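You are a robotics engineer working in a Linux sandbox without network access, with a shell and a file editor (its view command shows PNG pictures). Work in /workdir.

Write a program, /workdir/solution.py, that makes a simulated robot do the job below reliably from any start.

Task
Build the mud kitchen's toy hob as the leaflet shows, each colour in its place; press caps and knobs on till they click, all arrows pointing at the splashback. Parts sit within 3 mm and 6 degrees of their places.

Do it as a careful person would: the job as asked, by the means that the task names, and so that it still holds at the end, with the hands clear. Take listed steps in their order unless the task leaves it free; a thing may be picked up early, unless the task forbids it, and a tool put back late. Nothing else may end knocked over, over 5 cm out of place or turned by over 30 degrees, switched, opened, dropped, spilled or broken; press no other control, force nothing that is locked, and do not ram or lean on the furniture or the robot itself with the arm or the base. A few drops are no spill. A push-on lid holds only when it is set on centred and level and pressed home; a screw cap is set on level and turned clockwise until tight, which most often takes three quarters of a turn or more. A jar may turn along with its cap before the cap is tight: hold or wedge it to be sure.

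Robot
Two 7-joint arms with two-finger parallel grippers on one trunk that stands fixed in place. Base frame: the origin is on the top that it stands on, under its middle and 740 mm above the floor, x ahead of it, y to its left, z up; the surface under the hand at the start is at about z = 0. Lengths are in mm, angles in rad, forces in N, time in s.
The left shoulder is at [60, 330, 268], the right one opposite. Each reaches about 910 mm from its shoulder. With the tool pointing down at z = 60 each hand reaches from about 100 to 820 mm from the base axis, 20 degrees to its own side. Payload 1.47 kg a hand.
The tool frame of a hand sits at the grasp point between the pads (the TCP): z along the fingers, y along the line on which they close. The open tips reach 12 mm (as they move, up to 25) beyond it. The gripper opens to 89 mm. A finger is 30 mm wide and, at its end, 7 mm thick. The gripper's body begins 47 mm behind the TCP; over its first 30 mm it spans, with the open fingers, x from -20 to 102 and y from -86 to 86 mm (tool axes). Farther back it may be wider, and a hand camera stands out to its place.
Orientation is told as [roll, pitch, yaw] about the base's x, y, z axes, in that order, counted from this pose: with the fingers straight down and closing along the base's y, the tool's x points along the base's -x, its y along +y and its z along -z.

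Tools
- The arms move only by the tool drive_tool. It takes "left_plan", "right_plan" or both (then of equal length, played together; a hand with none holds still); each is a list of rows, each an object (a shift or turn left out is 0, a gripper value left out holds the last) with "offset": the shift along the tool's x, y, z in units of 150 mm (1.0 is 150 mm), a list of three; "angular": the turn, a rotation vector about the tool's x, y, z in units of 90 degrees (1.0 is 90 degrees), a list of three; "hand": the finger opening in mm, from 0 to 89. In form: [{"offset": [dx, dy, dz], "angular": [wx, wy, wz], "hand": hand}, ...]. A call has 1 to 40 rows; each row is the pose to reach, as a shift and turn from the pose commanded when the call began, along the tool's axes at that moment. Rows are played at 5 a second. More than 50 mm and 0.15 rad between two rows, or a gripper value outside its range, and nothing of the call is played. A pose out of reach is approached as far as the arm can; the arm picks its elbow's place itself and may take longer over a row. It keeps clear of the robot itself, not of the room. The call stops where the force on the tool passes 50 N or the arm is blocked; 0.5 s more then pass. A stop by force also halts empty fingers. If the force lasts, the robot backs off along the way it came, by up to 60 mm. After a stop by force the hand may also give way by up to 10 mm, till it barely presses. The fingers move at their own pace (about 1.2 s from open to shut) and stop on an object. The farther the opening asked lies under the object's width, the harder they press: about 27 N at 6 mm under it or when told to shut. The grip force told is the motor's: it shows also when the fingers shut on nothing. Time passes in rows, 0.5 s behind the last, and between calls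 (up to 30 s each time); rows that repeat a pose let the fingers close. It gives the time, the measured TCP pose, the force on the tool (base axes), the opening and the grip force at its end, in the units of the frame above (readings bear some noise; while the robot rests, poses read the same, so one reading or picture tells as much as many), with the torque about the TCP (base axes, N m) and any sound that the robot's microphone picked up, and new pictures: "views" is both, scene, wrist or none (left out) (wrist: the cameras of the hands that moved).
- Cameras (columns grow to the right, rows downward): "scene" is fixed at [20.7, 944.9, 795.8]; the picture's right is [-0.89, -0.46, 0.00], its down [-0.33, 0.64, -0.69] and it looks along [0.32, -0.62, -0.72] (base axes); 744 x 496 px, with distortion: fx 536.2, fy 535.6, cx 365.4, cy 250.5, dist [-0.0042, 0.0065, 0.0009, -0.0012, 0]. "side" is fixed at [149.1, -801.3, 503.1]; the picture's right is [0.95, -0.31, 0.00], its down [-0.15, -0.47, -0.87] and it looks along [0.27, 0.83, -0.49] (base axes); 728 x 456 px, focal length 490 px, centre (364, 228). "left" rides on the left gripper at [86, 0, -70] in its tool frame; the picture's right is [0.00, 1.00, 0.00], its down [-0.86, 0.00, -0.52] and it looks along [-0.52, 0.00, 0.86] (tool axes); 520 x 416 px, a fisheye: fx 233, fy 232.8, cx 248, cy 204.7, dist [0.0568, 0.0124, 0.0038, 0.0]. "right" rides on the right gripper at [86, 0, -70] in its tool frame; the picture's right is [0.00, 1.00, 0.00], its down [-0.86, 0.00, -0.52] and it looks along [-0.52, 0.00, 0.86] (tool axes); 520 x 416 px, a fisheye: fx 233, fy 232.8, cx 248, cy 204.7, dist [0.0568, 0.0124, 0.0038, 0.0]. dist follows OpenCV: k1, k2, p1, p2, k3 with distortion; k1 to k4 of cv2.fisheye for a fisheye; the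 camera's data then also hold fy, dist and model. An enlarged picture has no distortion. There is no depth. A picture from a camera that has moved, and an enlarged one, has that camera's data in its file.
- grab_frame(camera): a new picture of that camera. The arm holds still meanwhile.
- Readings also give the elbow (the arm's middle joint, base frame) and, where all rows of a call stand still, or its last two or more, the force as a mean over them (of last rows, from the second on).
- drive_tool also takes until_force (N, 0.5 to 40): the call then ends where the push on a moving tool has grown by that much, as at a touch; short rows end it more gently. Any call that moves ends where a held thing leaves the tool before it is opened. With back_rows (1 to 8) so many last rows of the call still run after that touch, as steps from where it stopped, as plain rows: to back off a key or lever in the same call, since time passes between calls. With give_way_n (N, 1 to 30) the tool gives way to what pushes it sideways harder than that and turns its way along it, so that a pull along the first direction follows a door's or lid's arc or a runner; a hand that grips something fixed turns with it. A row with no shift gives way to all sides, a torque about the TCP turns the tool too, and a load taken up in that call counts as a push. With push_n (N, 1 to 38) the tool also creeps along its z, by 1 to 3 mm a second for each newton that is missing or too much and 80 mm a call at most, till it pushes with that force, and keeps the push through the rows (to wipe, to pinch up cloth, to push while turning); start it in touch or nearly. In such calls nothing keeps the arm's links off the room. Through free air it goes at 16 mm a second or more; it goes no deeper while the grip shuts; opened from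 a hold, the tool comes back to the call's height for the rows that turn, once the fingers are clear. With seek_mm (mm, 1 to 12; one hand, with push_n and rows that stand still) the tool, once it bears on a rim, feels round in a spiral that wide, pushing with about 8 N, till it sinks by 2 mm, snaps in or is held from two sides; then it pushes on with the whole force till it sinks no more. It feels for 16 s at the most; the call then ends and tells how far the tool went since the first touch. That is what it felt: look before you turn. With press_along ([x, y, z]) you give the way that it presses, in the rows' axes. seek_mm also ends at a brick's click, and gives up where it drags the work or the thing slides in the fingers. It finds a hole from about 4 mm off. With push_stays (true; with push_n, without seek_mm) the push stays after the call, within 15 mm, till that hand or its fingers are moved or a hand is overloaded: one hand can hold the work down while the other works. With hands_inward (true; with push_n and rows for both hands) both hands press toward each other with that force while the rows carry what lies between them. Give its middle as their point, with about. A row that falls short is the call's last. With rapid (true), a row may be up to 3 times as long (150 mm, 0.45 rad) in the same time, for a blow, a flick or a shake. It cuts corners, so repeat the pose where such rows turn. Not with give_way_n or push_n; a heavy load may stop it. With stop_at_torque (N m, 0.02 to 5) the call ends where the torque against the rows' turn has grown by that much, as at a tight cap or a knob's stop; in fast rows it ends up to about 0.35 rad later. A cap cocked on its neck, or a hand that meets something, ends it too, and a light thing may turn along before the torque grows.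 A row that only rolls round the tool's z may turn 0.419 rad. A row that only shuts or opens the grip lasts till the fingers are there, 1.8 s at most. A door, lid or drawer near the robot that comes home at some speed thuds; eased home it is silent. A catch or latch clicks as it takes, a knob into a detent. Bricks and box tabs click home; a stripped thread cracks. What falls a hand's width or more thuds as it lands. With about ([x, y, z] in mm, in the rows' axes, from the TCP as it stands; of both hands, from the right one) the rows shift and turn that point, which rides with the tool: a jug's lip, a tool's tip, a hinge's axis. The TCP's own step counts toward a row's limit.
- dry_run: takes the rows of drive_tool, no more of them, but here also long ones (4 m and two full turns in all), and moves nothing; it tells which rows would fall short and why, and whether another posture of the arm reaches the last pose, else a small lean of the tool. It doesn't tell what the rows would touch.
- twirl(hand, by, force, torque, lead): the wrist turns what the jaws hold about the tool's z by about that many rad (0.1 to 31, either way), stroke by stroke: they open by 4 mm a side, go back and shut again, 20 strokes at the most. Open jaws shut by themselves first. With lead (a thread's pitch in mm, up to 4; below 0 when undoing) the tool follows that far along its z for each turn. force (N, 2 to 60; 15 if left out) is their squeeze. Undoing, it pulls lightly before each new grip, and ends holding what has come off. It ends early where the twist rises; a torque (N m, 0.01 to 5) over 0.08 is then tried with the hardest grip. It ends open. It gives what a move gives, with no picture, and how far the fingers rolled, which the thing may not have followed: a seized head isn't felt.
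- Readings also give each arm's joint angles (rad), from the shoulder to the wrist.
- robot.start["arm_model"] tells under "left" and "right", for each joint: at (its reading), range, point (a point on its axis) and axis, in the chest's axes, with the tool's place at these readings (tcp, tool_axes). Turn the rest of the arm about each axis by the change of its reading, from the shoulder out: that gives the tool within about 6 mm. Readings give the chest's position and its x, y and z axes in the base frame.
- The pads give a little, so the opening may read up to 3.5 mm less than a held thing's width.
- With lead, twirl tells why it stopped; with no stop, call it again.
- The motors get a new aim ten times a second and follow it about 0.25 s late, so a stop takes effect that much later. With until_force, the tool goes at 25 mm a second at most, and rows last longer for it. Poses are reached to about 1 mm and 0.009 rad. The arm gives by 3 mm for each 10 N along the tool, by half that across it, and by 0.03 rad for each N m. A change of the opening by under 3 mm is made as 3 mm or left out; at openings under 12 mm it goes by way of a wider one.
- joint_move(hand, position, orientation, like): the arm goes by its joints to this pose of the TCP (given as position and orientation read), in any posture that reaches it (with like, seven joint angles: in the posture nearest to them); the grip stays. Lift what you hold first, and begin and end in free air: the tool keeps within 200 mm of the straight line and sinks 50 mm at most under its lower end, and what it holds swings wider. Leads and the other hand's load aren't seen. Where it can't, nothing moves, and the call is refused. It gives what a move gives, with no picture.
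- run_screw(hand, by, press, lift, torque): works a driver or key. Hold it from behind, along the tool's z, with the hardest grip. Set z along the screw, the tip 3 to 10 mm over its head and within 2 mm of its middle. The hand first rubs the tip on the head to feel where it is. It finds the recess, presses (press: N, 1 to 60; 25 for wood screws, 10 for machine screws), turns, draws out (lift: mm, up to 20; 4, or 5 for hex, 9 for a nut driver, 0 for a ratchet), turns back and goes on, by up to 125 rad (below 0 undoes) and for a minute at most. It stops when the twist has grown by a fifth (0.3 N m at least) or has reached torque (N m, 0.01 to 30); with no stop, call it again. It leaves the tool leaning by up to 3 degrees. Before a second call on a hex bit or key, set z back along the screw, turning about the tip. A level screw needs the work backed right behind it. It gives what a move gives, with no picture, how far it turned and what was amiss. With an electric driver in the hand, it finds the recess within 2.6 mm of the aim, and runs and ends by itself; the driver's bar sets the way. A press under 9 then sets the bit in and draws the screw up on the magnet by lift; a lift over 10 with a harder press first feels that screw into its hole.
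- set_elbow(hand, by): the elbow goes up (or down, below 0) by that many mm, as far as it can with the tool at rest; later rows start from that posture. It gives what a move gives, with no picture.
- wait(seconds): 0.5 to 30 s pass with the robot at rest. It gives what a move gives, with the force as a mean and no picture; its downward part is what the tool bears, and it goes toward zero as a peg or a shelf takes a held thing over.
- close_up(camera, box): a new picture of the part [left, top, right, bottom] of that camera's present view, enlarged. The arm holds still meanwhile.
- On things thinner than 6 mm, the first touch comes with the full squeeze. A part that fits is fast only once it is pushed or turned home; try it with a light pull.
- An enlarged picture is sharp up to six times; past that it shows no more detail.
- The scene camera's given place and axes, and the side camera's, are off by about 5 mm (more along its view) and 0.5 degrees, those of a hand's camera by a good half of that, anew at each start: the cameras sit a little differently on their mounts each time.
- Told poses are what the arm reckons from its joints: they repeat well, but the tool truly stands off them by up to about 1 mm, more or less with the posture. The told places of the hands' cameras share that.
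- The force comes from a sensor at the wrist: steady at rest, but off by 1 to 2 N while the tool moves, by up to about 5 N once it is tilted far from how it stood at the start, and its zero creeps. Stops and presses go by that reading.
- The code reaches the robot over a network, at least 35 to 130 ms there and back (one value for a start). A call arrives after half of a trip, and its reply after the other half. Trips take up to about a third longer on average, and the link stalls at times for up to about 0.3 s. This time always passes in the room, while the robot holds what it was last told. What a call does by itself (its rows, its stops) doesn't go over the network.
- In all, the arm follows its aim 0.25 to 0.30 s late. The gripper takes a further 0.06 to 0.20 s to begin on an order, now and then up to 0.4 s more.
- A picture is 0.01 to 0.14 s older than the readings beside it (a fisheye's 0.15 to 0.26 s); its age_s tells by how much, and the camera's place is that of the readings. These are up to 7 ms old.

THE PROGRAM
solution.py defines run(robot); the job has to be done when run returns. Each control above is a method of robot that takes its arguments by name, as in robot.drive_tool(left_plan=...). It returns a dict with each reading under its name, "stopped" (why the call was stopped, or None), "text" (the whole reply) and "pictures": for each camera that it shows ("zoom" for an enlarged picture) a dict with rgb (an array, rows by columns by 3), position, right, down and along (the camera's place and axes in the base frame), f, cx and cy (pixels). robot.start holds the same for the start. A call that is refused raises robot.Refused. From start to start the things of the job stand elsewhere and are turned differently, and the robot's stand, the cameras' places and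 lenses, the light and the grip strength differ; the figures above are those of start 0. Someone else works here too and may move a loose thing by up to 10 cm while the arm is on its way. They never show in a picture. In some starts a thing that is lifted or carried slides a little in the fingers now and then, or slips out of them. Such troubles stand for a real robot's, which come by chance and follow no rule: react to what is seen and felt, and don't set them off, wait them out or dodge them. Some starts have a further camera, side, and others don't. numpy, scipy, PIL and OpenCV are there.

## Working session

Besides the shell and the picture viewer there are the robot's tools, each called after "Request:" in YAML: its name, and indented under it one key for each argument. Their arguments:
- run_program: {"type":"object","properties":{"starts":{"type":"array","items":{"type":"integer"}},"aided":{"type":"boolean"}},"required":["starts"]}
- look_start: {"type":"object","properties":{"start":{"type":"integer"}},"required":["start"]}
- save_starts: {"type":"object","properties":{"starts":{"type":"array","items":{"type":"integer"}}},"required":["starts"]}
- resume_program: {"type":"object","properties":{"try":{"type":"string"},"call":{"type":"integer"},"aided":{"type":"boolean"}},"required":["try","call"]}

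Start 0 reads:
time: 0.0
left_position: [383.2, 81.3, 332.4]
left_orientation: [0.0, 0.0, -0.002]
left_contact_force: [0.0, 0.0, 0.0]
left_wrist_torque: [0.0, 0.0, 0.0]
left_finger_gap: 88.7
left_finger_force: 0.1
left_joint angles: [0.737, -0.243, -0.07, 1.995, -0.017, 1.388, -2.471]
left_elbow: [48.0, 346.0, 564.9]
right_position: [400.3, -232.0, 326.6]
right_orientation: [0.0, 0.0, -0.002]
right_contact_force: [0.0, 0.0, 0.0]
right_wrist_torque: [0.0, 0.0, 0.0]
right_finger_gap: 88.7
right_finger_force: 0.1
right_joint angles: [1.333, -0.658, -0.761, 2.145, -0.436, 1.513, -2.426]
right_elbow: [60.0, -484.0, 523.0]
chest position: [0.1, 0.0, 268.1]
chest axes: [[1.0, -0.0004, 0.0], [0.0004, 1.0, 0.0], [0.0, 0.0, 1.0]]
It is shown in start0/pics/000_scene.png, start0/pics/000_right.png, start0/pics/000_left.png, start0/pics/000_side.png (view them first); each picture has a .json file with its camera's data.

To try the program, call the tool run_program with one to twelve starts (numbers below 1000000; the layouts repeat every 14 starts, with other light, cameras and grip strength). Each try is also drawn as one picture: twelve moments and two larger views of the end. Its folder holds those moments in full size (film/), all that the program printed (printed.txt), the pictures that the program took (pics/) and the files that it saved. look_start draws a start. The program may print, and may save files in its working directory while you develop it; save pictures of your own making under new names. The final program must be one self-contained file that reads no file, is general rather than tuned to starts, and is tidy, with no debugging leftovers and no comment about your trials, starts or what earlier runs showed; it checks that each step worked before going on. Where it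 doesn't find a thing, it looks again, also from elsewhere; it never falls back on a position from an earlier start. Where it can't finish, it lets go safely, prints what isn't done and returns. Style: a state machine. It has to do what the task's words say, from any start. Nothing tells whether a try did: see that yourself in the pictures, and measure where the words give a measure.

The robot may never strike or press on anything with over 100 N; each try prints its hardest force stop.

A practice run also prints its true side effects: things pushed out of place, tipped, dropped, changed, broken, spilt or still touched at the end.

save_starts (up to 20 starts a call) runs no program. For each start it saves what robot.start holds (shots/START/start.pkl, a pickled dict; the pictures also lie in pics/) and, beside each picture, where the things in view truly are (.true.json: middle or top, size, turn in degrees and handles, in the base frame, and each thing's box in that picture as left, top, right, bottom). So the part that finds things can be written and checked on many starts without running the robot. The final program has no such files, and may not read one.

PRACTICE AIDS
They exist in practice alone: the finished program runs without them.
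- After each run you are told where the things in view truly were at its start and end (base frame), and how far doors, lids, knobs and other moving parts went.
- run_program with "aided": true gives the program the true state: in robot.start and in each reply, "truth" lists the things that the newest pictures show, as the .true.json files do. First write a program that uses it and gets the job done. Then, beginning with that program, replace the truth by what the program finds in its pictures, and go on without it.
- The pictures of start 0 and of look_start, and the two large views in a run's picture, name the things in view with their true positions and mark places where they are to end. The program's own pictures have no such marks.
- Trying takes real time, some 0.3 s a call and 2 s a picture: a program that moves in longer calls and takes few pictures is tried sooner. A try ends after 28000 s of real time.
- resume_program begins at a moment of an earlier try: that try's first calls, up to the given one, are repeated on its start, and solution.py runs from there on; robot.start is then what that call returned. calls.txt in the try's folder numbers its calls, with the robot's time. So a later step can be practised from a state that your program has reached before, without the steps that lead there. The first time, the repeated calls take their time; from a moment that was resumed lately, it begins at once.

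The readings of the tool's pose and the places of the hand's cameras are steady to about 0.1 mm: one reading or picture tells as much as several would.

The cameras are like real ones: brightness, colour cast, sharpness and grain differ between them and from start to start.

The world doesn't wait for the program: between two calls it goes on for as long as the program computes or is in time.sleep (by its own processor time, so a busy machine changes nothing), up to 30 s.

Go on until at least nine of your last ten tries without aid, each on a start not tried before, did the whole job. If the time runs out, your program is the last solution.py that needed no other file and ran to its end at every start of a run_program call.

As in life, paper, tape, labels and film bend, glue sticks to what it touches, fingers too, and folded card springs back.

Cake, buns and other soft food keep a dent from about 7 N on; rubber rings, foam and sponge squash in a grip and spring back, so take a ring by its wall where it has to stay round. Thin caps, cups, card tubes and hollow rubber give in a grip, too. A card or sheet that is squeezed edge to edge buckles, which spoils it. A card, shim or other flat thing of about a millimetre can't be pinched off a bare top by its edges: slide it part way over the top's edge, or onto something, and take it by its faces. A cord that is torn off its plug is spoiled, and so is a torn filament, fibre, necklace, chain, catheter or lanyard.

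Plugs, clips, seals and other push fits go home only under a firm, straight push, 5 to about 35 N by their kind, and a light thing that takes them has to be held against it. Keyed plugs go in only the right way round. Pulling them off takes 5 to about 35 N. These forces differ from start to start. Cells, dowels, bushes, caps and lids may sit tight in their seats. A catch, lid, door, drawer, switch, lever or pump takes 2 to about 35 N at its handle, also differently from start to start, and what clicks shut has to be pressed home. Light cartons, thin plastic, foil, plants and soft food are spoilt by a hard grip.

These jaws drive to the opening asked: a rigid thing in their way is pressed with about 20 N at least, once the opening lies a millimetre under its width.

```bash
cd /workdir; ls -laR . | head -50; nproc; free -g; python3 -V
```

```text
.:
total 16
drwxr-xr-x  4 agent agent 4096 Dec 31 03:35 .
drwxr-xr-x 22 root  root  4096 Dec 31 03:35 ..
drwxr-xr-x  2 agent agent 4096 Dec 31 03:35 pics
drwxr-xr-x  3 agent agent 4096 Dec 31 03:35 start0

./pics:
total 8
drwxr-xr-x 2 agent agent 4096 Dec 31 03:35 .
drwxr-xr-x 4 agent agent 4096 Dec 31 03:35 ..

./start0:
total 12
drwxr-xr-x 3 agent agent 4096 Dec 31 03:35 .
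drwxr-xr-x 4 agent agent 4096 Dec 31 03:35 ..
drwxr-xr-x 2 agent agent 4096 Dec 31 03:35 pics

./start0/pics:
total 1664
drwxr-xr-x 2 agent agent   4096 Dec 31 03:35 .
drwxr-xr-x 3 agent agent   4096 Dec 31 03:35 ..
-rw-r--r-- 1 agent agent    265 Jan  1  1970 000_left.json
-rw-r--r-- 1 agent agent 345435 Jan  1  1970 000_left.png
-rw-r--r-- 1 agent agent    267 Jan  1  1970 000_right.json
-rw-r--r-- 1 agent agent 308290 Jan  1  1970 000_right.png
-rw-r--r-- 1 agent agent    273 Jan  1  1970 000_scene.json
-rw-r--r-- 1 agent agent 553181 Jan  1  1970 000_scene.png
-rw-r--r-- 1 agent agent    195 Jan  1  1970 000_side.json
-rw-r--r-- 1 agent agent 460494 Jan  1  1970 000_side.png
2
               total        used        free      shared  buff/cache   available
Mem:               3           0           3           0           0           3
Swap:              0           0           0
Python 3.13.15
```

View /workdir/start0/pics/000_scene.png

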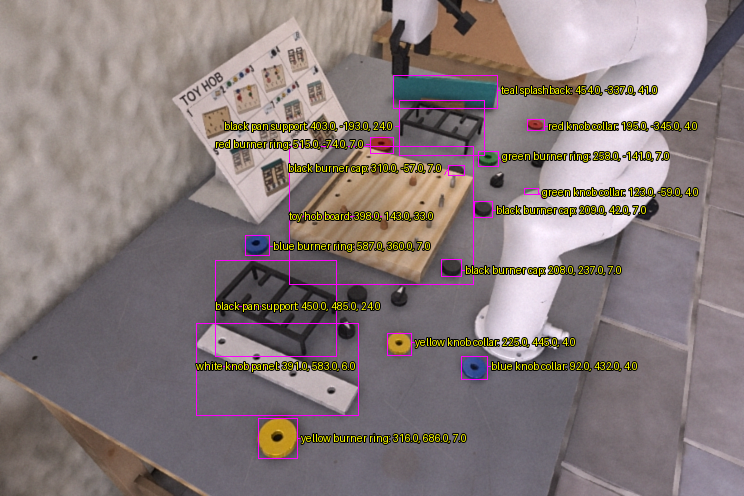

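View /workdir/start0/pics/000_right.png

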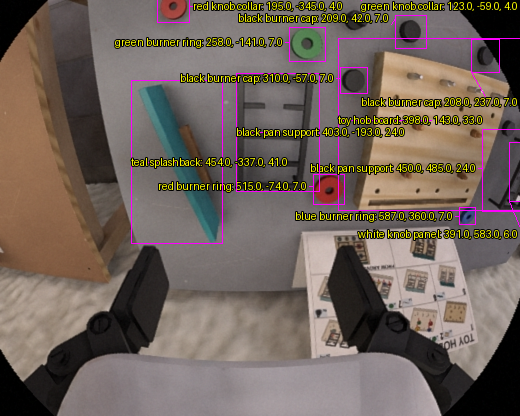

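View /workdir/start0/pics/000_left.png

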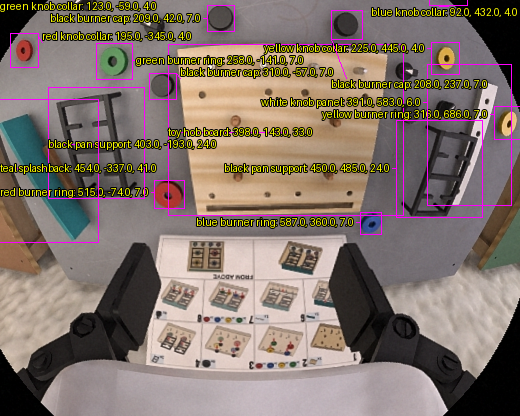

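View /workdir/start0/pics/000_side.png

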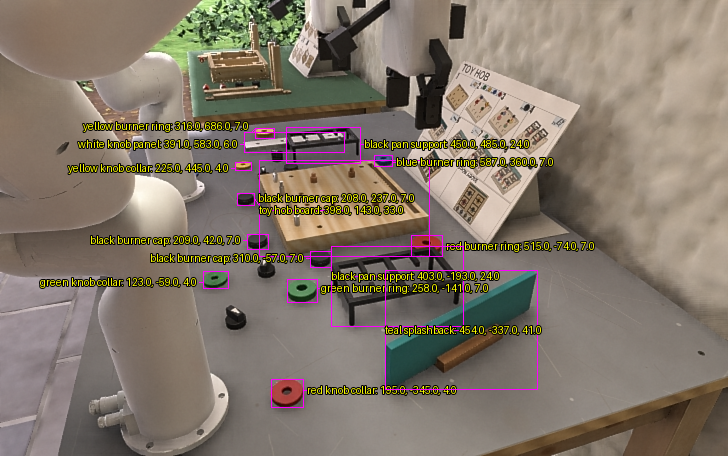

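Request:
save_starts:
  starts: [0,1,2,3,4,5,6,7,8,9,10,11,12,13]

```text
shots/0: start.pkl, pics/000_scene.true.json, pics/000_right.true.json, pics/000_left.true.json, pics/000_side.true.json
shots/1: start.pkl, pics/000_scene.true.json, pics/000_right.true.json, pics/000_left.true.json, pics/000_side.true.json
shots/2: start.pkl, pics/000_scene.true.json, pics/000_right.true.json, pics/000_left.true.json, pics/000_side.true.json
shots/3: start.pkl, pics/000_scene.true.json, pics/000_right.true.json, pics/000_left.true.json, pics/000_side.true.json
shots/4: start.pkl, pics/000_scene.true.json, pics/000_right.true.json, pics/000_left.true.json, pics/000_side.true.json
shots/5: start.pkl, pics/000_scene.true.json, pics/000_right.true.json, pics/000_left.true.json, pics/000_side.true.json
shots/6: start.pkl, pics/000_scene.true.json, pics/000_right.true.json, pics/000_left.true.json, pics/000_side.true.json
shots/7: start.pkl, pics/000_scene.true.json, pics/000_right.true.json, pics/000_left.true.json, pics/000_side.true.json
shots/8: start.pkl, pics/000_scene.true.json, pics/000_right.true.json, pics/000_left.true.json, pics/000_side.true.json
shots/9: start.pkl, pics/000_scene.true.json, pics/000_right.true.json, pics/000_left.true.json, pics/000_side.true.json
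shots/10: start.pkl, pics/000_scene.true.json, pics/000_right.true.json, pics/000_left.true.json, pics/000_side.true.json
shots/11: start.pkl, pics/000_scene.true.json, pics/000_right.true.json, pics/000_left.true.json, pics/000_side.true.json
shots/12: start.pkl, pics/000_scene.true.json, pics/000_right.true.json, pics/000_left.true.json, pics/000_side.true.json
shots/13: start.pkl, pics/000_scene.true.json, pics/000_right.true.json, pics/000_left.true.json, pics/000_side.true.json
```

```bash
cd /workdir; cat start0/pics/*.json; pip list 2>/dev/null
```

```text
{"position": [297.4, 82.1, 402.2], "right": [0.0009, 1.0, -0.0011], "down": [0.8557, -0.0002, 0.5176], "along": [0.5176, -0.0014, -0.8557], "f": 233.0, "cx": 248.0, "cy": 204.7, "fy": 232.8, "dist": [0.0568, 0.0124, 0.0038, 0.0], "model": "fisheye", "age_s": 0.233}{"position": [314.4, -231.9, 396.9], "right": [0.0011, 1.0, -0.0011], "down": [0.8558, -0.0003, 0.5172], "along": [0.5172, -0.0016, -0.8558], "f": 233.0, "cx": 248.0, "cy": 204.7, "fy": 232.8, "dist": [0.0568, 0.0124, 0.0038, 0.0], "model": "fisheye", "age_s": 0.191}{"position": [20.7, 944.9, 795.8], "right": [-0.8896, -0.4567, 0.0], "down": [-0.329, 0.6408, -0.6936], "along": [0.3168, -0.6171, -0.7203], "f": 536.2, "cx": 365.4, "cy": 250.5, "fy": 535.6, "dist": [-0.0042, 0.0065, 0.0009, -0.0012, 0], "model": "radial", "age_s": 0.074}{"position": [149.1, -801.3, 503.1], "right": [0.9497, -0.3132, 0.0], "down": [-0.1547, -0.469, -0.8696], "along": [0.2724, 0.8258, -0.4938], "f": 490.4, "cx": 364.0, "cy": 228.0, "age_s": 0.081}
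```

```bash
cd /workdir; ls shots/0 shots/0/pics; cat shots/0/pics/000_scene.true.json; echo; python3 -c "
import pickle
d=pickle.load(open('shots/0/start.pkl','rb'))
for k,v in d.items():
    if k=='pictures':
        for c,p in v.items(): print(c,{a:(b if a!='rgb' else b.shape) for a,b in p.items()})
    else: print(k,v)
"; python3 -c "
import numpy,scipy,cv2,PIL; print(numpy.__version__,scipy.__version__,cv2.__version__,PIL.__version__)"
```

```text
shots/0:
pics
start.pkl

shots/0/pics:
000_left.json
000_left.png
000_left.true.json
000_right.json
000_right.png
000_right.true.json
000_scene.json
000_scene.png
000_scene.true.json
000_side.json
000_side.png
000_side.true.json
{"time_s": 0.0, "things": [{"name": "toy hob board", "centre": [398.0, 143.0, 33.0], "size": [320.0, 290.0, 66.0], "yaw": -89.0, "tilt": 0, "foot_top_z": [0.0, 66.0], "box": [289, 146, 473, 284]}, {"name": "red burner ring", "centre": [515.0, -74.0, 7.0], "size": [58.0, 58.0, 13.0], "yaw": -99.0, "tilt": 0, "foot_top_z": [0.0, 13.0], "box": [370, 137, 393, 153]}, {"name": "blue burner ring", "centre": [587.0, 360.0, 7.0], "size": [48.0, 48.0, 13.0], "yaw": 123.0, "tilt": 0, "foot_top_z": [0.0, 13.0], "box": [245, 235, 269, 255]}, {"name": "yellow burner ring", "centre": [316.0, 686.0, 7.0], "size": [58.0, 58.0, 13.0], "yaw": 176.0, "tilt": 0, "foot_top_z": [0.0, 13.0], "box": [258, 418, 297, 458]}, {"name": "green burner ring", "centre": [258.0, -141.0, 7.0], "size": [48.0, 48.0, 13.0], "yaw": 122.0, "tilt": 0, "foot_top_z": [0.0, 13.0], "box": [478, 151, 498, 166]}, {"name": "black pan support", "centre": [450.0, 485.0, 24.0], "size": [110.0, 186.0, 48.0], "yaw": -91.0, "tilt": 0, "foot_top_z": [0.0, 48.0], "box": [215, 260, 336, 356]}, {"name": "black pan support", "centre": [403.0, -193.0, 24.0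], "size": [110.0, 186.0, 48.0], "yaw": -91.0, "tilt": 0, "foot_top_z": [0.0, 48.0], "box": [399, 100, 484, 155]}, {"name": "white knob panel", "centre": [391.0, 583.0, 6.0], "size": [290.0, 48.0, 12.0], "yaw": 1.0, "tilt": 0, "foot_top_z": [0.0, 12.0], "box": [196, 323, 358, 415]}, {"name": "red knob collar", "centre": [195.0, -345.0, 4.0], "size": [41.0, 41.0, 8.0], "yaw": -157.0, "tilt": 0, "foot_top_z": [0.0, 8.0], "box": [527, 119, 544, 130]}, {"name": "blue knob collar", "centre": [92.0, 432.0, 4.0], "size": [41.0, 41.0, 8.0], "yaw": 141.0, "tilt": 0, "foot_top_z": [0.0, 8.0], "box": [461, 356, 487, 379]}, {"name": "yellow knob collar", "centre": [225.0, 445.0, 4.0], "size": [41.0, 41.0, 8.0], "yaw": 143.0, "tilt": 0, "foot_top_z": [0.0, 8.0], "box": [387, 333, 411, 355]}, {"name": "green knob collar", "centre": [123.0, -59.0, 4.0], "size": [41.0, 41.0, 8.0], "yaw": 145.0, "tilt": 0, "foot_top_z": [0.0, 8.0], "box": [524, 188, 538, 194]}, {"name": "teal splashback", "centre": [454.0, -337.0, 41.0], "size": [280.0, 12.0, 70.0], "yaw": 17.0, "tilt": 0, "foot_top_z": [6.0, 76.0], "box": [393, 75, 497, 108]}, {"name": "black burner cap", "centre": [208.0, 237.0, 7.0], "size": [38.0, 38.0, 14.0], "yaw": -101.0, "tilt": 0, "foot_top_z": [0.0, 14.0], "box": [441, 259, 461, 276]}, {"name": "black burner cap", "centre": [209.0, 42.0, 7.0], "size": [38.0, 38.0, 14.0], "yaw": -87.0, "tilt": 0, "foot_top_z": [0.0, 14.0], "box": [474, 201, 492, 217]}, {"name": "black burner cap", "centre": [310.0, -57.0, 7.0], "size": [38.0, 38.0, 14.0], "yaw": -96.0, "tilt": 0, "foot_top_z": [0.0, 14.0], "box": [448, 165, 464, 175]}]}
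stopped None
text time: 0.0
left_position: [383.2, 81.3, 332.4]
left_orientation: [0.0, 0.0, -0.002]
left_contact_force: [0.0, 0.0, 0.0]
left_wrist_torque: [0.0, 0.0, 0.0]
left_finger_gap: 88.7
left_finger_force: 0.1
left_joint angles: [0.737, -0.243, -0.07, 1.995, -0.017, 1.388, -2.471]
left_elbow: [48.0, 346.0, 564.9]
right_position: [400.3, -232.0, 326.6]
right_orientation: [0.0, 0.0, -0.002]
right_contact_force: [0.0, 0.0, 0.0]
right_wrist_torque: [0.0, 0.0, 0.0]
right_finger_gap: 88.7
right_finger_force: 0.1
right_joint angles: [1.333, -0.658, -0.761, 2.145, -0.436, 1.513, -2.426]
right_elbow: [60.0, -484.0, 523.0]
chest position: [0.1, 0.0, 268.1]
chest axes: [[1.0, -0.0004, 0.0], [0.0004, 1.0, 0.0], [0.0, 0.0, 1.0]]
time 0.0
left_position [383.2, 81.3, 332.4]
left_orientation [0.0, 0.0, -0.002]
left_contact_force [0.0, 0.0, 0.0]
left_wrist_torque [0.0, 0.0, 0.0]
left_finger_gap 88.7
left_finger_force 0.1
left_joint angles [0.737, -0.243, -0.07, 1.995, -0.017, 1.388, -2.471]
left_elbow [48.0, 346.0, 564.9]
right_position [400.3, -232.0, 326.6]
right_orientation [0.0, 0.0, -0.002]
right_contact_force [0.0, 0.0, 0.0]
right_wrist_torque [0.0, 0.0, 0.0]
right_finger_gap 88.7
right_finger_force 0.1
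right_joint angles [1.333, -0.658, -0.761, 2.145, -0.436, 1.513, -2.426]
right_elbow [60.0, -484.0, 523.0]
chest position [0.1, 0.0, 268.1]
chest axes [[1.0, -0.0004, 0.0], [0.0004, 1.0, 0.0], [0.0, 0.0, 1.0]]
scene {'position': array([ 20.7, 944.9, 795.8]), 'right': array([-0.8896, -0.4567,  0.    ]), 'down': array([-0.329 ,  0.6408, -0.6936]), 'along': array([ 0.3168, -0.6171, -0.7203]), 'f': 536.2, 'cx': 365.4, 'cy': 250.5, 'fy': 535.6, 'dist': array([-0.0042,  0.0065,  0.0009, -0.0012,  0.    ]), 'model': 'radial', 'age_s': 0.074, 'rgb': (496, 744, 3)}
right {'position': array([ 314.4, -231.9,  396.9]), 'right': array([ 0.0011,  1.    , -0.0011]), 'down': array([ 8.558e-01, -3.000e-04,  5.172e-01]), 'along': array([ 0.5172, -0.0016, -0.8558]), 'f': 233.0, 'cx': 248.0, 'cy': 204.7, 'fy': 232.8, 'dist': array([0.0568, 0.0124, 0.0038, 0.    ]), 'model': 'fisheye', 'age_s': 0.191, 'rgb': (416, 520, 3)}
left {'position': array([297.4,  82.1, 402.2]), 'right': array([ 9.0e-04,  1.0e+00, -1.1e-03]), 'down': array([ 8.557e-01, -2.000e-04,  5.176e-01]), 'along': array([ 0.5176, -0.0014, -0.8557]), 'f': 233.0, 'cx': 248.0, 'cy': 204.7, 'fy': 232.8, 'dist': array([0.0568, 0.0124, 0.0038, 0.    ]), 'model': 'fisheye', 'age_s': 0.233, 'rgb': (416, 520, 3)}
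side {'position': array([ 149.1, -801.3,  503.1]), 'right': array([ 0.9497, -0.3132,  0.    ]), 'down': array([-0.1547, -0.469 , -0.8696]), 'along': array([ 0.2724,  0.8258, -0.4938]), 'f': 490.4, 'cx': 364.0, 'cy': 228.0, 'age_s': 0.081, 'rgb': (456, 728, 3)}
arm_model {'left': {'at': [0.73635, -0.2433, -0.06981, 1.99543, -0.01676, 1.38806, -2.47069], 'range': [[-3.05433, 3.05433], [-2.02458, 2.05949], [-3.05433, 3.05433], [-0.05236, 3.15905], [-3.05433, 3.05433], [-1.65806, 3.10669], [-3.05433, 3.05433]], 'point': [[60.0, 330.0, 0.0], [60.0, 330.0, 0.0], [7.7, 377.4, 284.4], [47.8, 346.0, 297.0], [323.3, 128.7, 311.3], [323.3, 128.7, 311.3], [382.9, 81.3, 214.3]], 'axis': [[0.0, 0.0, -1.0], [0.6716, 0.7409, 0.0], [0.1784, -0.1617, -0.9706], [0.6198, 0.7846, -0.0168], [-0.7699, 0.612, 0.181], [0.6222, 0.7828, -0.0003], [-0.0004, 0.0007, 1.0]], 'slides': [False, False, False, False, False, False, False], 'tcp': [382.9, 81.2, 64.5], 'tool_axes': [[-1.0, 0.0006, -0.0004], [0.0006, 1.0, -0.0007], [0.0004, -0.0007, -1.0]]}, 'right': {'at': [1.33396, -0.65816, -0.76166, 2.14466, -0.43703, 1.51303, -2.42636], 'range': [[-3.05433, 3.05433], [-2.02458, 2.05949], [-3.05433, 3.05433], [-0.05236, 3.15905], [-3.05433, 3.05433], [-1.65806, 3.10669], [-3.05433, 3.05433]], 'point': [[60.0, -330.0, 0.0], [60.0, -330.0, 0.0], [17.9, -504.2, 231.8], [60.2, -483.5, 255.1], [343.1, -281.5, 305.4], [343.1, -281.5, 305.4], [400.5, -231.8, 208.4]], 'axis': [[0.0, 0.0, 1.0], [-0.9721, 0.2347, 0.0], [-0.1435, -0.5945, 0.7912], [-0.5753, 0.7006, 0.4221], [0.7542, 0.6541, -0.0578], [-0.6552, 0.7554, -0.0004], [0.0002, -0.0004, -1.0]], 'slides': [False, False, False, False, False, False, False], 'tcp': [400.5, -231.8, 58.6], 'tool_axes': [[-1.0, 0.0008, -0.0002], [0.0008, 1.0, -0.0004], [0.0002, -0.0004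, -1.0]]}}
2.3.5 1.16.1 4.12.0 12.3.0
```

```bash
cd /workdir; python3 -c "
from PIL import Image
import glob
for cam,w,h,name in (('scene',744,496,'a'),):
  for part in range(4):
    ids=list(range(14))[part*4:part*4+4]
    im=Image.new('RGB',(744*2,496*2))
    for k,i in enumerate(ids):
        p=Image.open(f'shots/{i}/pics/000_{cam}.png'); im.paste(p,((k%2)*744,(k//2)*496))
    im.save(f'/tmp/m{part}.png')
"; python3 - <<'E'
import json,glob
for i in range(14):
    th={}
    for f in glob.glob(f'/workdir/shots/{i}/pics/*.true.json'):
        for t in json.load(open(f))['things']:
            th[(t['name'],tuple(t['centre']))]=t
    print('----',i)
    for k,t in sorted(th.items()):
        print(t['name'],t['centre'],t['size'],t['yaw'],t['tilt'],{a:b for a,b in t.items() if a not in('name','centre','size','yaw','tilt','box','foot_top_z')})
E
```

```text
---- 0
black burner cap [208.0, 237.0, 7.0] [38.0, 38.0, 14.0] -101.0 0 {}
black burner cap [209.0, 42.0, 7.0] [38.0, 38.0, 14.0] -87.0 0 {}
black burner cap [310.0, -57.0, 7.0] [38.0, 38.0, 14.0] -96.0 0 {}
black pan support [403.0, -193.0, 24.0] [110.0, 186.0, 48.0] -91.0 0 {}
black pan support [450.0, 485.0, 24.0] [110.0, 186.0, 48.0] -91.0 0 {}
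blue burner ring [587.0, 360.0, 7.0] [48.0, 48.0, 13.0] 123.0 0 {}
blue knob collar [92.0, 432.0, 4.0] [41.0, 41.0, 8.0] 141.0 0 {}
green burner ring [258.0, -141.0, 7.0] [48.0, 48.0, 13.0] 122.0 0 {}
green knob collar [123.0, -59.0, 4.0] [41.0, 41.0, 8.0] 145.0 0 {}
red burner ring [515.0, -74.0, 7.0] [58.0, 58.0, 13.0] -99.0 0 {}
red knob collar [195.0, -345.0, 4.0] [41.0, 41.0, 8.0] -157.0 0 {}
teal splashback [454.0, -337.0, 41.0] [280.0, 12.0, 70.0] 17.0 0 {}
toy hob board [398.0, 143.0, 33.0] [320.0, 290.0, 66.0] -89.0 0 {}
white knob panel [391.0, 583.0, 6.0] [290.0, 48.0, 12.0] 1.0 0 {}
yellow burner ring [316.0, 686.0, 7.0] [58.0, 58.0, 13.0] 176.0 0 {}
yellow knob collar [225.0, 445.0, 4.0] [41.0, 41.0, 8.0] 143.0 0 {}
---- 1
black burner cap [74.0, -248.0, 7.0] [38.0, 38.0, 14.0] -71.0 0 {}
black burner cap [269.0, 105.0, 7.0] [38.0, 38.0, 14.0] -126.0 0 {}
black burner cap [402.0, -387.0, 7.0] [38.0, 38.0, 14.0] -71.0 0 {}
black pan support [431.0, 225.0, 24.0] [110.0, 186.0, 48.0] -91.0 0 {}
black pan support [443.0, -501.0, 24.0] [110.0, 186.0, 48.0] -88.0 0 {}
blue burner ring [539.0, -26.0, 7.0] [48.0, 48.0, 13.0] 11.0 0 {}
blue knob collar [273.0, 264.0, 4.0] [41.0, 41.0, 8.0] -167.0 0 {}
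green burner ring [587.0, -440.0, 7.0] [48.0, 48.0, 13.0] -47.0 0 {}
green knob collar [140.0, -276.0, 4.0] [41.0, 41.0, 8.0] 1.0 0 {}
red burner ring [564.0, -315.0, 7.0] [58.0, 58.0, 13.0] -145.0 0 {}
red knob collar [235.0, -444.0, 4.0] [41.0, 41.0, 8.0] -160.0 0 {}
teal splashback [445.0, -625.0, 41.0] [280.0, 12.0, 70.0] -11.0 0 {}
toy hob board [343.0, -144.0, 33.0] [320.0, 290.0, 66.0] 91.0 0 {}
white knob panel [471.0, 333.0, 6.0] [290.0, 48.0, 12.0] 4.0 0 {}
yellow burner ring [528.0, 114.0, 7.0] [58.0, 58.0, 13.0] -89.0 0 {}
yellow knob collar [85.0, -51.0, 4.0] [41.0, 41.0, 8.0] 20.0 0 {}
---- 2
black burner cap [265.0, 171.0, 7.0] [38.0, 38.0, 14.0] -78.0 0 {}
black burner cap [296.0, -252.0, 7.0] [38.0, 38.0, 14.0] -38.0 0 {}
black burner cap [385.0, -334.0, 7.0] [38.0, 38.0, 14.0] 153.0 0 {}
black pan support [540.0, -394.0, 24.0] [110.0, 186.0, 48.0] -95.0 0 {}
black pan support [552.0, 307.0, 24.0] [110.0, 186.0, 48.0] 71.0 0 {}
blue burner ring [338.0, 252.0, 7.0] [48.0, 48.0, 13.0] 176.0 0 {}
blue knob collar [159.0, -6.0, 4.0] [41.0, 41.0, 8.0] -172.0 0 {}
green burner ring [458.0, -264.0, 7.0] [48.0, 48.0, 13.0] 94.0 0 {}
green knob collar [265.0, -411.0, 4.0] [41.0, 41.0, 8.0] 127.0 0 {}
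red burner ring [76.0, -135.0, 7.0] [58.0, 58.0, 13.0] -50.0 0 {}
red knob collar [154.0, -558.0, 4.0] [41.0, 41.0, 8.0] -35.0 0 {}
teal splashback [483.0, -514.0, 41.0] [280.0, 12.0, 70.0] -12.0 0 {}
toy hob board [391.0, -35.0, 33.0] [320.0, 290.0, 66.0] -89.0 0 {}
white knob panel [382.0, 471.0, 6.0] [290.0, 48.0, 12.0] 0.0 0 {}
yellow burner ring [517.0, 176.0, 7.0] [58.0, 58.0, 13.0] -85.0 0 {}
yellow knob collar [174.0, 149.0, 4.0] [41.0, 41.0, 8.0] -1.0 0 {}
---- 3
black burner cap [206.0, -23.0, 7.0] [38.0, 38.0, 14.0] 90.0 0 {}
black burner cap [240.0, 374.0, 7.0] [38.0, 38.0, 14.0] 179.0 0 {}
black burner cap [366.0, -96.0, 7.0] [38.0, 38.0, 14.0] 177.0 0 {}
black pan support [461.0, -211.0, 24.0] [110.0, 186.0, 48.0] -84.0 0 {}
black pan support [479.0, 487.0, 24.0] [110.0, 186.0, 48.0] -82.0 0 {}
blue burner ring [434.0, 357.0, 7.0] [48.0, 48.0, 13.0] -83.0 0 {}
blue knob collar [89.0, 217.0, 4.0] [41.0, 41.0, 8.0] -52.0 0 {}
green burner ring [437.0, -87.0, 7.0] [48.0, 48.0, 13.0] -128.0 0 {}
green knob collar [211.0, 127.0, 4.0] [41.0, 41.0, 8.0] -179.0 0 {}
red burner ring [595.0, -69.0, 7.0] [58.0, 58.0, 13.0] -101.0 0 {}
red knob collar [112.0, -185.0, 4.0] [41.0, 41.0, 8.0] 46.0 0 {}
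teal splashback [327.0, -318.0, 41.0] [280.0, 12.0, 70.0] 5.0 0 {}
toy hob board [404.0, 152.0, 33.0] [320.0, 290.0, 66.0] -90.0 0 {}
white knob panel [360.0, 646.0, 6.0] [290.0, 48.0, 12.0] 170.0 0 {}
yellow burner ring [565.0, 363.0, 7.0] [58.0, 58.0, 13.0] -89.0 0 {}
yellow knob collar [166.0, 324.0, 4.0] [41.0, 41.0, 8.0] -50.0 0 {}
---- 4
black burner cap [149.0, -131.0, 7.0] [38.0, 38.0, 14.0] -172.0 0 {}
black burner cap [229.0, 208.0, 7.0] [38.0, 38.0, 14.0] 131.0 0 {}
black burner cap [281.0, -215.0, 7.0] [38.0, 38.0, 14.0] -94.0 0 {}
black pan support [400.0, -335.0, 24.0] [110.0, 186.0, 48.0] -89.0 0 {}
black pan support [425.0, 340.0, 24.0] [110.0, 186.0, 48.0] -87.0 0 {}
blue burner ring [361.0, 232.0, 7.0] [48.0, 48.0, 13.0] -78.0 0 {}
blue knob collar [400.0, 513.0, 4.0] [41.0, 41.0, 8.0] -78.0 0 {}
green burner ring [353.0, -233.0, 7.0] [48.0, 48.0, 13.0] -90.0 0 {}
green knob collar [412.0, -518.0, 4.0] [41.0, 41.0, 8.0] -146.0 0 {}
red burner ring [470.0, -222.0, 7.0] [58.0, 58.0, 13.0] -90.0 0 {}
red knob collar [161.0, -358.0, 4.0] [41.0, 41.0, 8.0] 15.0 0 {}
teal splashback [335.0, -445.0, 41.0] [280.0, 12.0, 70.0] 0.0 0 {}
toy hob board [333.0, -9.0, 33.0] [320.0, 290.0, 66.0] -89.0 0 {}
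white knob panel [256.0, 406.0, 6.0] [290.0, 48.0, 12.0] -93.0 0 {}
yellow burner ring [441.0, 222.0, 7.0] [58.0, 58.0, 13.0] -95.0 0 {}
yellow knob collar [102.0, 118.0, 4.0] [41.0, 41.0, 8.0] -59.0 0 {}
---- 5
black burner cap [229.0, 446.0, 7.0] [38.0, 38.0, 14.0] 54.0 0 {}
black burner cap [248.0, -24.0, 7.0] [38.0, 38.0, 14.0] -41.0 0 {}
black burner cap [403.0, -9.0, 7.0] [38.0, 38.0, 14.0] -24.0 0 {}
black pan support [413.0, 580.0, 24.0] [110.0, 186.0, 48.0] -88.0 0 {}
black pan support [496.0, -154.0, 24.0] [110.0, 186.0, 48.0] -73.0 0 {}
blue burner ring [146.0, 235.0, 7.0] [48.0, 48.0, 13.0] -99.0 0 {}
blue knob collar [100.0, 621.0, 4.0] [41.0, 41.0, 8.0] 180.0 0 {}
green burner ring [134.0, 85.0, 7.0] [48.0, 48.0, 13.0] 97.0 0 {}
green knob collar [181.0, -191.0, 4.0] [41.0, 41.0, 8.0] 53.0 0 {}
red burner ring [475.0, -20.0, 7.0] [58.0, 58.0, 13.0] 93.0 0 {}
red knob collar [136.0, -21.0, 4.0] [41.0, 41.0, 8.0] -91.0 0 {}
teal splashback [379.0, -292.0, 41.0] [280.0, 12.0, 70.0] -6.0 0 {}
toy hob board [356.0, 208.0, 33.0] [320.0, 290.0, 66.0] -91.0 0 {}
white knob panel [220.0, 721.0, 6.0] [290.0, 48.0, 12.0] 7.0 0 {}
yellow burner ring [409.0, 440.0, 7.0] [58.0, 58.0, 13.0] -78.0 0 {}
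yellow knob collar [43.0, 471.0, 4.0] [41.0, 41.0, 8.0] -112.0 0 {}
---- 6
black burner cap [150.0, -409.0, 7.0] [38.0, 38.0, 14.0] -98.0 0 {}
black burner cap [244.0, -26.0, 7.0] [38.0, 38.0, 14.0] -138.0 0 {}
black burner cap [339.0, -473.0, 7.0] [38.0, 38.0, 14.0] -104.0 0 {}
black pan support [444.0, 84.0, 24.0] [110.0, 186.0, 48.0] -100.0 0 {}
black pan support [463.0, -600.0, 24.0] [110.0, 186.0, 48.0] -91.0 0 {}
blue burner ring [21.0, -87.0, 7.0] [48.0, 48.0, 13.0] -78.0 0 {}
blue knob collar [291.0, 175.0, 4.0] [41.0, 41.0, 8.0] 29.0 0 {}
green burner ring [428.0, -463.0, 7.0] [48.0, 48.0, 13.0] -79.0 0 {}
green knob collar [174.0, -514.0, 4.0] [41.0, 41.0, 8.0] -32.0 0 {}
red burner ring [520.0, -481.0, 7.0] [58.0, 58.0, 13.0] -103.0 0 {}
red knob collar [186.0, -688.0, 4.0] [41.0, 41.0, 8.0] -120.0 0 {}
teal splashback [435.0, -725.0, 41.0] [280.0, 12.0, 70.0] 1.0 0 {}
toy hob board [381.0, -245.0, 33.0] [320.0, 290.0, 66.0] -88.0 0 {}
white knob panel [578.0, 232.0, 6.0] [290.0, 48.0, 12.0] 178.0 0 {}
yellow burner ring [93.0, -190.0, 7.0] [58.0, 58.0, 13.0] 114.0 0 {}
yellow knob collar [254.0, 47.0, 4.0] [41.0, 41.0, 8.0] -94.0 0 {}
---- 7
black burner cap [109.0, -105.0, 7.0] [38.0, 38.0, 14.0] 37.0 0 {}
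black burner cap [136.0, -468.0, 7.0] [38.0, 38.0, 14.0] 93.0 0 {}
black burner cap [226.0, -475.0, 7.0] [38.0, 38.0, 14.0] -116.0 0 {}
black pan support [445.0, 85.0, 24.0] [110.0, 186.0, 48.0] -94.0 0 {}
black pan support [482.0, -601.0, 24.0] [110.0, 186.0, 48.0] -85.0 0 {}
blue burner ring [196.0, -214.0, 7.0] [48.0, 48.0, 13.0] 177.0 0 {}
blue knob collar [281.0, 215.0, 4.0] [41.0, 41.0, 8.0] 129.0 0 {}
green burner ring [374.0, -486.0, 7.0] [48.0, 48.0, 13.0] -75.0 0 {}
green knob collar [151.0, -407.0, 4.0] [41.0, 41.0, 8.0] -168.0 0 {}
red burner ring [507.0, -489.0, 7.0] [58.0, 58.0, 13.0] -91.0 0 {}
red knob collar [148.0, -557.0, 4.0] [41.0, 41.0, 8.0] 77.0 0 {}
teal splashback [464.0, -707.0, 41.0] [280.0, 12.0, 70.0] -4.0 0 {}
toy hob board [410.0, -260.0, 33.0] [320.0, 290.0, 66.0] -87.0 0 {}
white knob panel [473.0, 190.0, 6.0] [290.0, 48.0, 12.0] 180.0 0 {}
yellow burner ring [512.0, -32.0, 7.0] [58.0, 58.0, 13.0] -95.0 0 {}
yellow knob collar [251.0, 142.0, 4.0] [41.0, 41.0, 8.0] 89.0 0 {}
---- 8
black burner cap [104.0, 438.0, 7.0] [38.0, 38.0, 14.0] 112.0 0 {}
black burner cap [263.0, 3.0, 7.0] [38.0, 38.0, 14.0] 68.0 0 {}
black burner cap [331.0, 11.0, 7.0] [38.0, 38.0, 14.0] 80.0 0 {}
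black pan support [450.0, -85.0, 24.0] [110.0, 186.0, 48.0] -89.0 0 {}
black pan support [500.0, 584.0, 24.0] [110.0, 186.0, 48.0] -91.0 0 {}
blue burner ring [425.0, 465.0, 7.0] [48.0, 48.0, 13.0] -8.0 0 {}
blue knob collar [92.0, 608.0, 4.0] [41.0, 41.0, 8.0] 42.0 0 {}
green burner ring [401.0, 19.0, 7.0] [48.0, 48.0, 13.0] -85.0 0 {}
green knob collar [234.0, -165.0, 4.0] [41.0, 41.0, 8.0] 9.0 0 {}
red burner ring [496.0, 21.0, 7.0] [58.0, 58.0, 13.0] -2.0 0 {}
red knob collar [202.0, 141.0, 4.0] [41.0, 41.0, 8.0] 148.0 0 {}
teal splashback [499.0, -192.0, 41.0] [280.0, 12.0, 70.0] -3.0 0 {}
toy hob board [421.0, 232.0, 33.0] [320.0, 290.0, 66.0] -92.0 0 {}
white knob panel [437.0, 722.0, 6.0] [290.0, 48.0, 12.0] -168.0 0 {}
yellow burner ring [568.0, 462.0, 7.0] [58.0, 58.0, 13.0] 13.0 0 {}
yellow knob collar [207.0, 320.0, 4.0] [41.0, 41.0, 8.0] -2.0 0 {}
---- 9
black burner cap [146.0, -106.0, 7.0] [38.0, 38.0, 14.0] 25.0 0 {}
black burner cap [243.0, 264.0, 7.0] [38.0, 38.0, 14.0] -101.0 0 {}
black burner cap [285.0, -165.0, 7.0] [38.0, 38.0, 14.0] 175.0 0 {}
black pan support [498.0, 399.0, 24.0] [110.0, 186.0, 48.0] -91.0 0 {}
black pan support [539.0, -287.0, 24.0] [110.0, 186.0, 48.0] -92.0 0 {}
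blue burner ring [420.0, 287.0, 7.0] [48.0, 48.0, 13.0] -109.0 0 {}
blue knob collar [183.0, 170.0, 4.0] [41.0, 41.0, 8.0] 60.0 0 {}
green burner ring [365.0, -163.0, 7.0] [48.0, 48.0, 13.0] 146.0 0 {}
green knob collar [182.0, -356.0, 4.0] [41.0, 41.0, 8.0] 147.0 0 {}
red burner ring [476.0, -163.0, 7.0] [58.0, 58.0, 13.0] -93.0 0 {}
red knob collar [451.0, -508.0, 4.0] [41.0, 41.0, 8.0] 113.0 0 {}
teal splashback [380.0, -402.0, 41.0] [280.0, 12.0, 70.0] 2.0 0 {}
toy hob board [372.0, 56.0, 33.0] [320.0, 290.0, 66.0] -90.0 0 {}
white knob panel [327.0, 534.0, 6.0] [290.0, 48.0, 12.0] -11.0 0 {}
yellow burner ring [531.0, 286.0, 7.0] [58.0, 58.0, 13.0] -85.0 0 {}
yellow knob collar [106.0, 196.0, 4.0] [41.0, 41.0, 8.0] -91.0 0 {}
---- 10
black burner cap [87.0, 75.0, 7.0] [38.0, 38.0, 14.0] 130.0 0 {}
black burner cap [144.0, 414.0, 7.0] [38.0, 38.0, 14.0] -76.0 0 {}
black burner cap [338.0, -17.0, 7.0] [38.0, 38.0, 14.0] -69.0 0 {}
black pan support [470.0, -126.0, 24.0] [110.0, 186.0, 48.0] -89.0 0 {}
black pan support [489.0, 539.0, 24.0] [110.0, 186.0, 48.0] -89.0 0 {}
blue burner ring [469.0, 402.0, 7.0] [48.0, 48.0, 13.0] -84.0 0 {}
blue knob collar [298.0, 749.0, 4.0] [41.0, 41.0, 8.0] 156.0 0 {}
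green burner ring [414.0, -17.0, 7.0] [48.0, 48.0, 13.0] -91.0 0 {}
green knob collar [249.0, -86.0, 4.0] [41.0, 41.0, 8.0] -108.0 0 {}
red burner ring [531.0, -13.0, 7.0] [58.0, 58.0, 13.0] -31.0 0 {}
red knob collar [170.0, -201.0, 4.0] [41.0, 41.0, 8.0] -131.0 0 {}
teal splashback [396.0, -234.0, 41.0] [280.0, 12.0, 70.0] 0.0 0 {}
toy hob board [385.0, 200.0, 33.0] [320.0, 290.0, 66.0] -90.0 0 {}
white knob panel [363.0, 656.0, 6.0] [290.0, 48.0, 12.0] 3.0 0 {}
yellow burner ring [559.0, 411.0, 7.0] [58.0, 58.0, 13.0] -76.0 0 {}
yellow knob collar [73.0, 233.0, 4.0] [41.0, 41.0, 8.0] 178.0 0 {}
---- 11
black burner cap [149.0, 128.0, 7.0] [38.0, 38.0, 14.0] 46.0 0 {}
black burner cap [168.0, 409.0, 7.0] [38.0, 38.0, 14.0] -93.0 0 {}
black burner cap [332.0, 40.0, 7.0] [38.0, 38.0, 14.0] -96.0 0 {}
black pan support [474.0, -100.0, 24.0] [110.0, 186.0, 48.0] -91.0 0 {}
black pan support [496.0, 585.0, 24.0] [110.0, 186.0, 48.0] -84.0 0 {}
blue burner ring [408.0, 476.0, 7.0] [48.0, 48.0, 13.0] -87.0 0 {}
blue knob collar [271.0, 620.0, 4.0] [41.0, 41.0, 8.0] -41.0 0 {}
green burner ring [424.0, 20.0, 7.0] [48.0, 48.0, 13.0] 133.0 0 {}
green knob collar [53.0, 100.0, 4.0] [41.0, 41.0, 8.0] -144.0 0 {}
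red burner ring [522.0, 17.0, 7.0] [58.0, 58.0, 13.0] -104.0 0 {}
red knob collar [282.0, -310.0, 4.0] [41.0, 41.0, 8.0] 126.0 0 {}
teal splashback [324.0, -204.0, 41.0] [280.0, 12.0, 70.0] -10.0 0 {}
toy hob board [399.0, 241.0, 33.0] [320.0, 290.0, 66.0] -92.0 0 {}
white knob panel [447.0, 715.0, 6.0] [290.0, 48.0, 12.0] -175.0 0 {}
yellow burner ring [583.0, 459.0, 7.0] [58.0, 58.0, 13.0] -78.0 0 {}
yellow knob collar [99.0, 579.0, 4.0] [41.0, 41.0, 8.0] -135.0 0 {}
---- 12
black burner cap [73.0, 79.0, 7.0] [38.0, 38.0, 14.0] 145.0 0 {}
black burner cap [152.0, 406.0, 7.0] [38.0, 38.0, 14.0] 122.0 0 {}
black burner cap [333.0, -71.0, 7.0] [38.0, 38.0, 14.0] 142.0 0 {}
black pan support [464.0, -188.0, 24.0] [110.0, 186.0, 48.0] -89.0 0 {}
black pan support [557.0, 496.0, 24.0] [110.0, 186.0, 48.0] -80.0 0 {}
blue burner ring [371.0, 400.0, 7.0] [48.0, 48.0, 13.0] -102.0 0 {}
blue knob collar [156.0, 504.0, 4.0] [41.0, 41.0, 8.0] 89.0 0 {}
green burner ring [419.0, -67.0, 7.0] [48.0, 48.0, 13.0] -70.0 0 {}
green knob collar [109.0, -110.0, 4.0] [41.0, 41.0, 8.0] -175.0 0 {}
red burner ring [512.0, -69.0, 7.0] [58.0, 58.0, 13.0] -119.0 0 {}
red knob collar [345.0, -366.0, 4.0] [41.0, 41.0, 8.0] 33.0 0 {}
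teal splashback [505.0, -288.0, 41.0] [280.0, 12.0, 70.0] 2.0 0 {}
toy hob board [411.0, 162.0, 33.0] [320.0, 290.0, 66.0] -93.0 0 {}
white knob panel [403.0, 649.0, 6.0] [290.0, 48.0, 12.0] -11.0 0 {}
yellow burner ring [510.0, 375.0, 7.0] [58.0, 58.0, 13.0] -90.0 0 {}
yellow knob collar [185.0, 294.0, 4.0] [41.0, 41.0, 8.0] -92.0 0 {}
---- 13
black burner cap [111.0, -18.0, 7.0] [38.0, 38.0, 14.0] -89.0 0 {}
black burner cap [172.0, 286.0, 7.0] [38.0, 38.0, 14.0] -171.0 0 {}
black burner cap [308.0, 33.0, 7.0] [38.0, 38.0, 14.0] -86.0 0 {}
black pan support [435.0, 569.0, 24.0] [110.0, 186.0, 48.0] -89.0 0 {}
black pan support [439.0, -111.0, 24.0] [110.0, 186.0, 48.0] -86.0 0 {}
blue burner ring [376.0, 740.0, 7.0] [48.0, 48.0, 13.0] 85.0 0 {}
blue knob collar [44.0, 516.0, 4.0] [41.0, 41.0, 8.0] 154.0 0 {}
green burner ring [410.0, 3.0, 7.0] [48.0, 48.0, 13.0] -95.0 0 {}
green knob collar [176.0, 82.0, 4.0] [41.0, 41.0, 8.0] -12.0 0 {}
red burner ring [507.0, 14.0, 7.0] [58.0, 58.0, 13.0] -58.0 0 {}
red knob collar [95.0, -176.0, 4.0] [41.0, 41.0, 8.0] -178.0 0 {}
teal splashback [469.0, -221.0, 41.0] [280.0, 12.0, 70.0] 9.0 0 {}
toy hob board [385.0, 250.0, 33.0] [320.0, 290.0, 66.0] -90.0 0 {}
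white knob panel [181.0, 742.0, 6.0] [290.0, 48.0, 12.0] 0.0 0 {}
yellow burner ring [576.0, 575.0, 7.0] [58.0, 58.0, 13.0] 84.0 0 {}
yellow knob collar [158.0, 518.0, 4.0] [41.0, 41.0, 8.0] 146.0 0 {}
```

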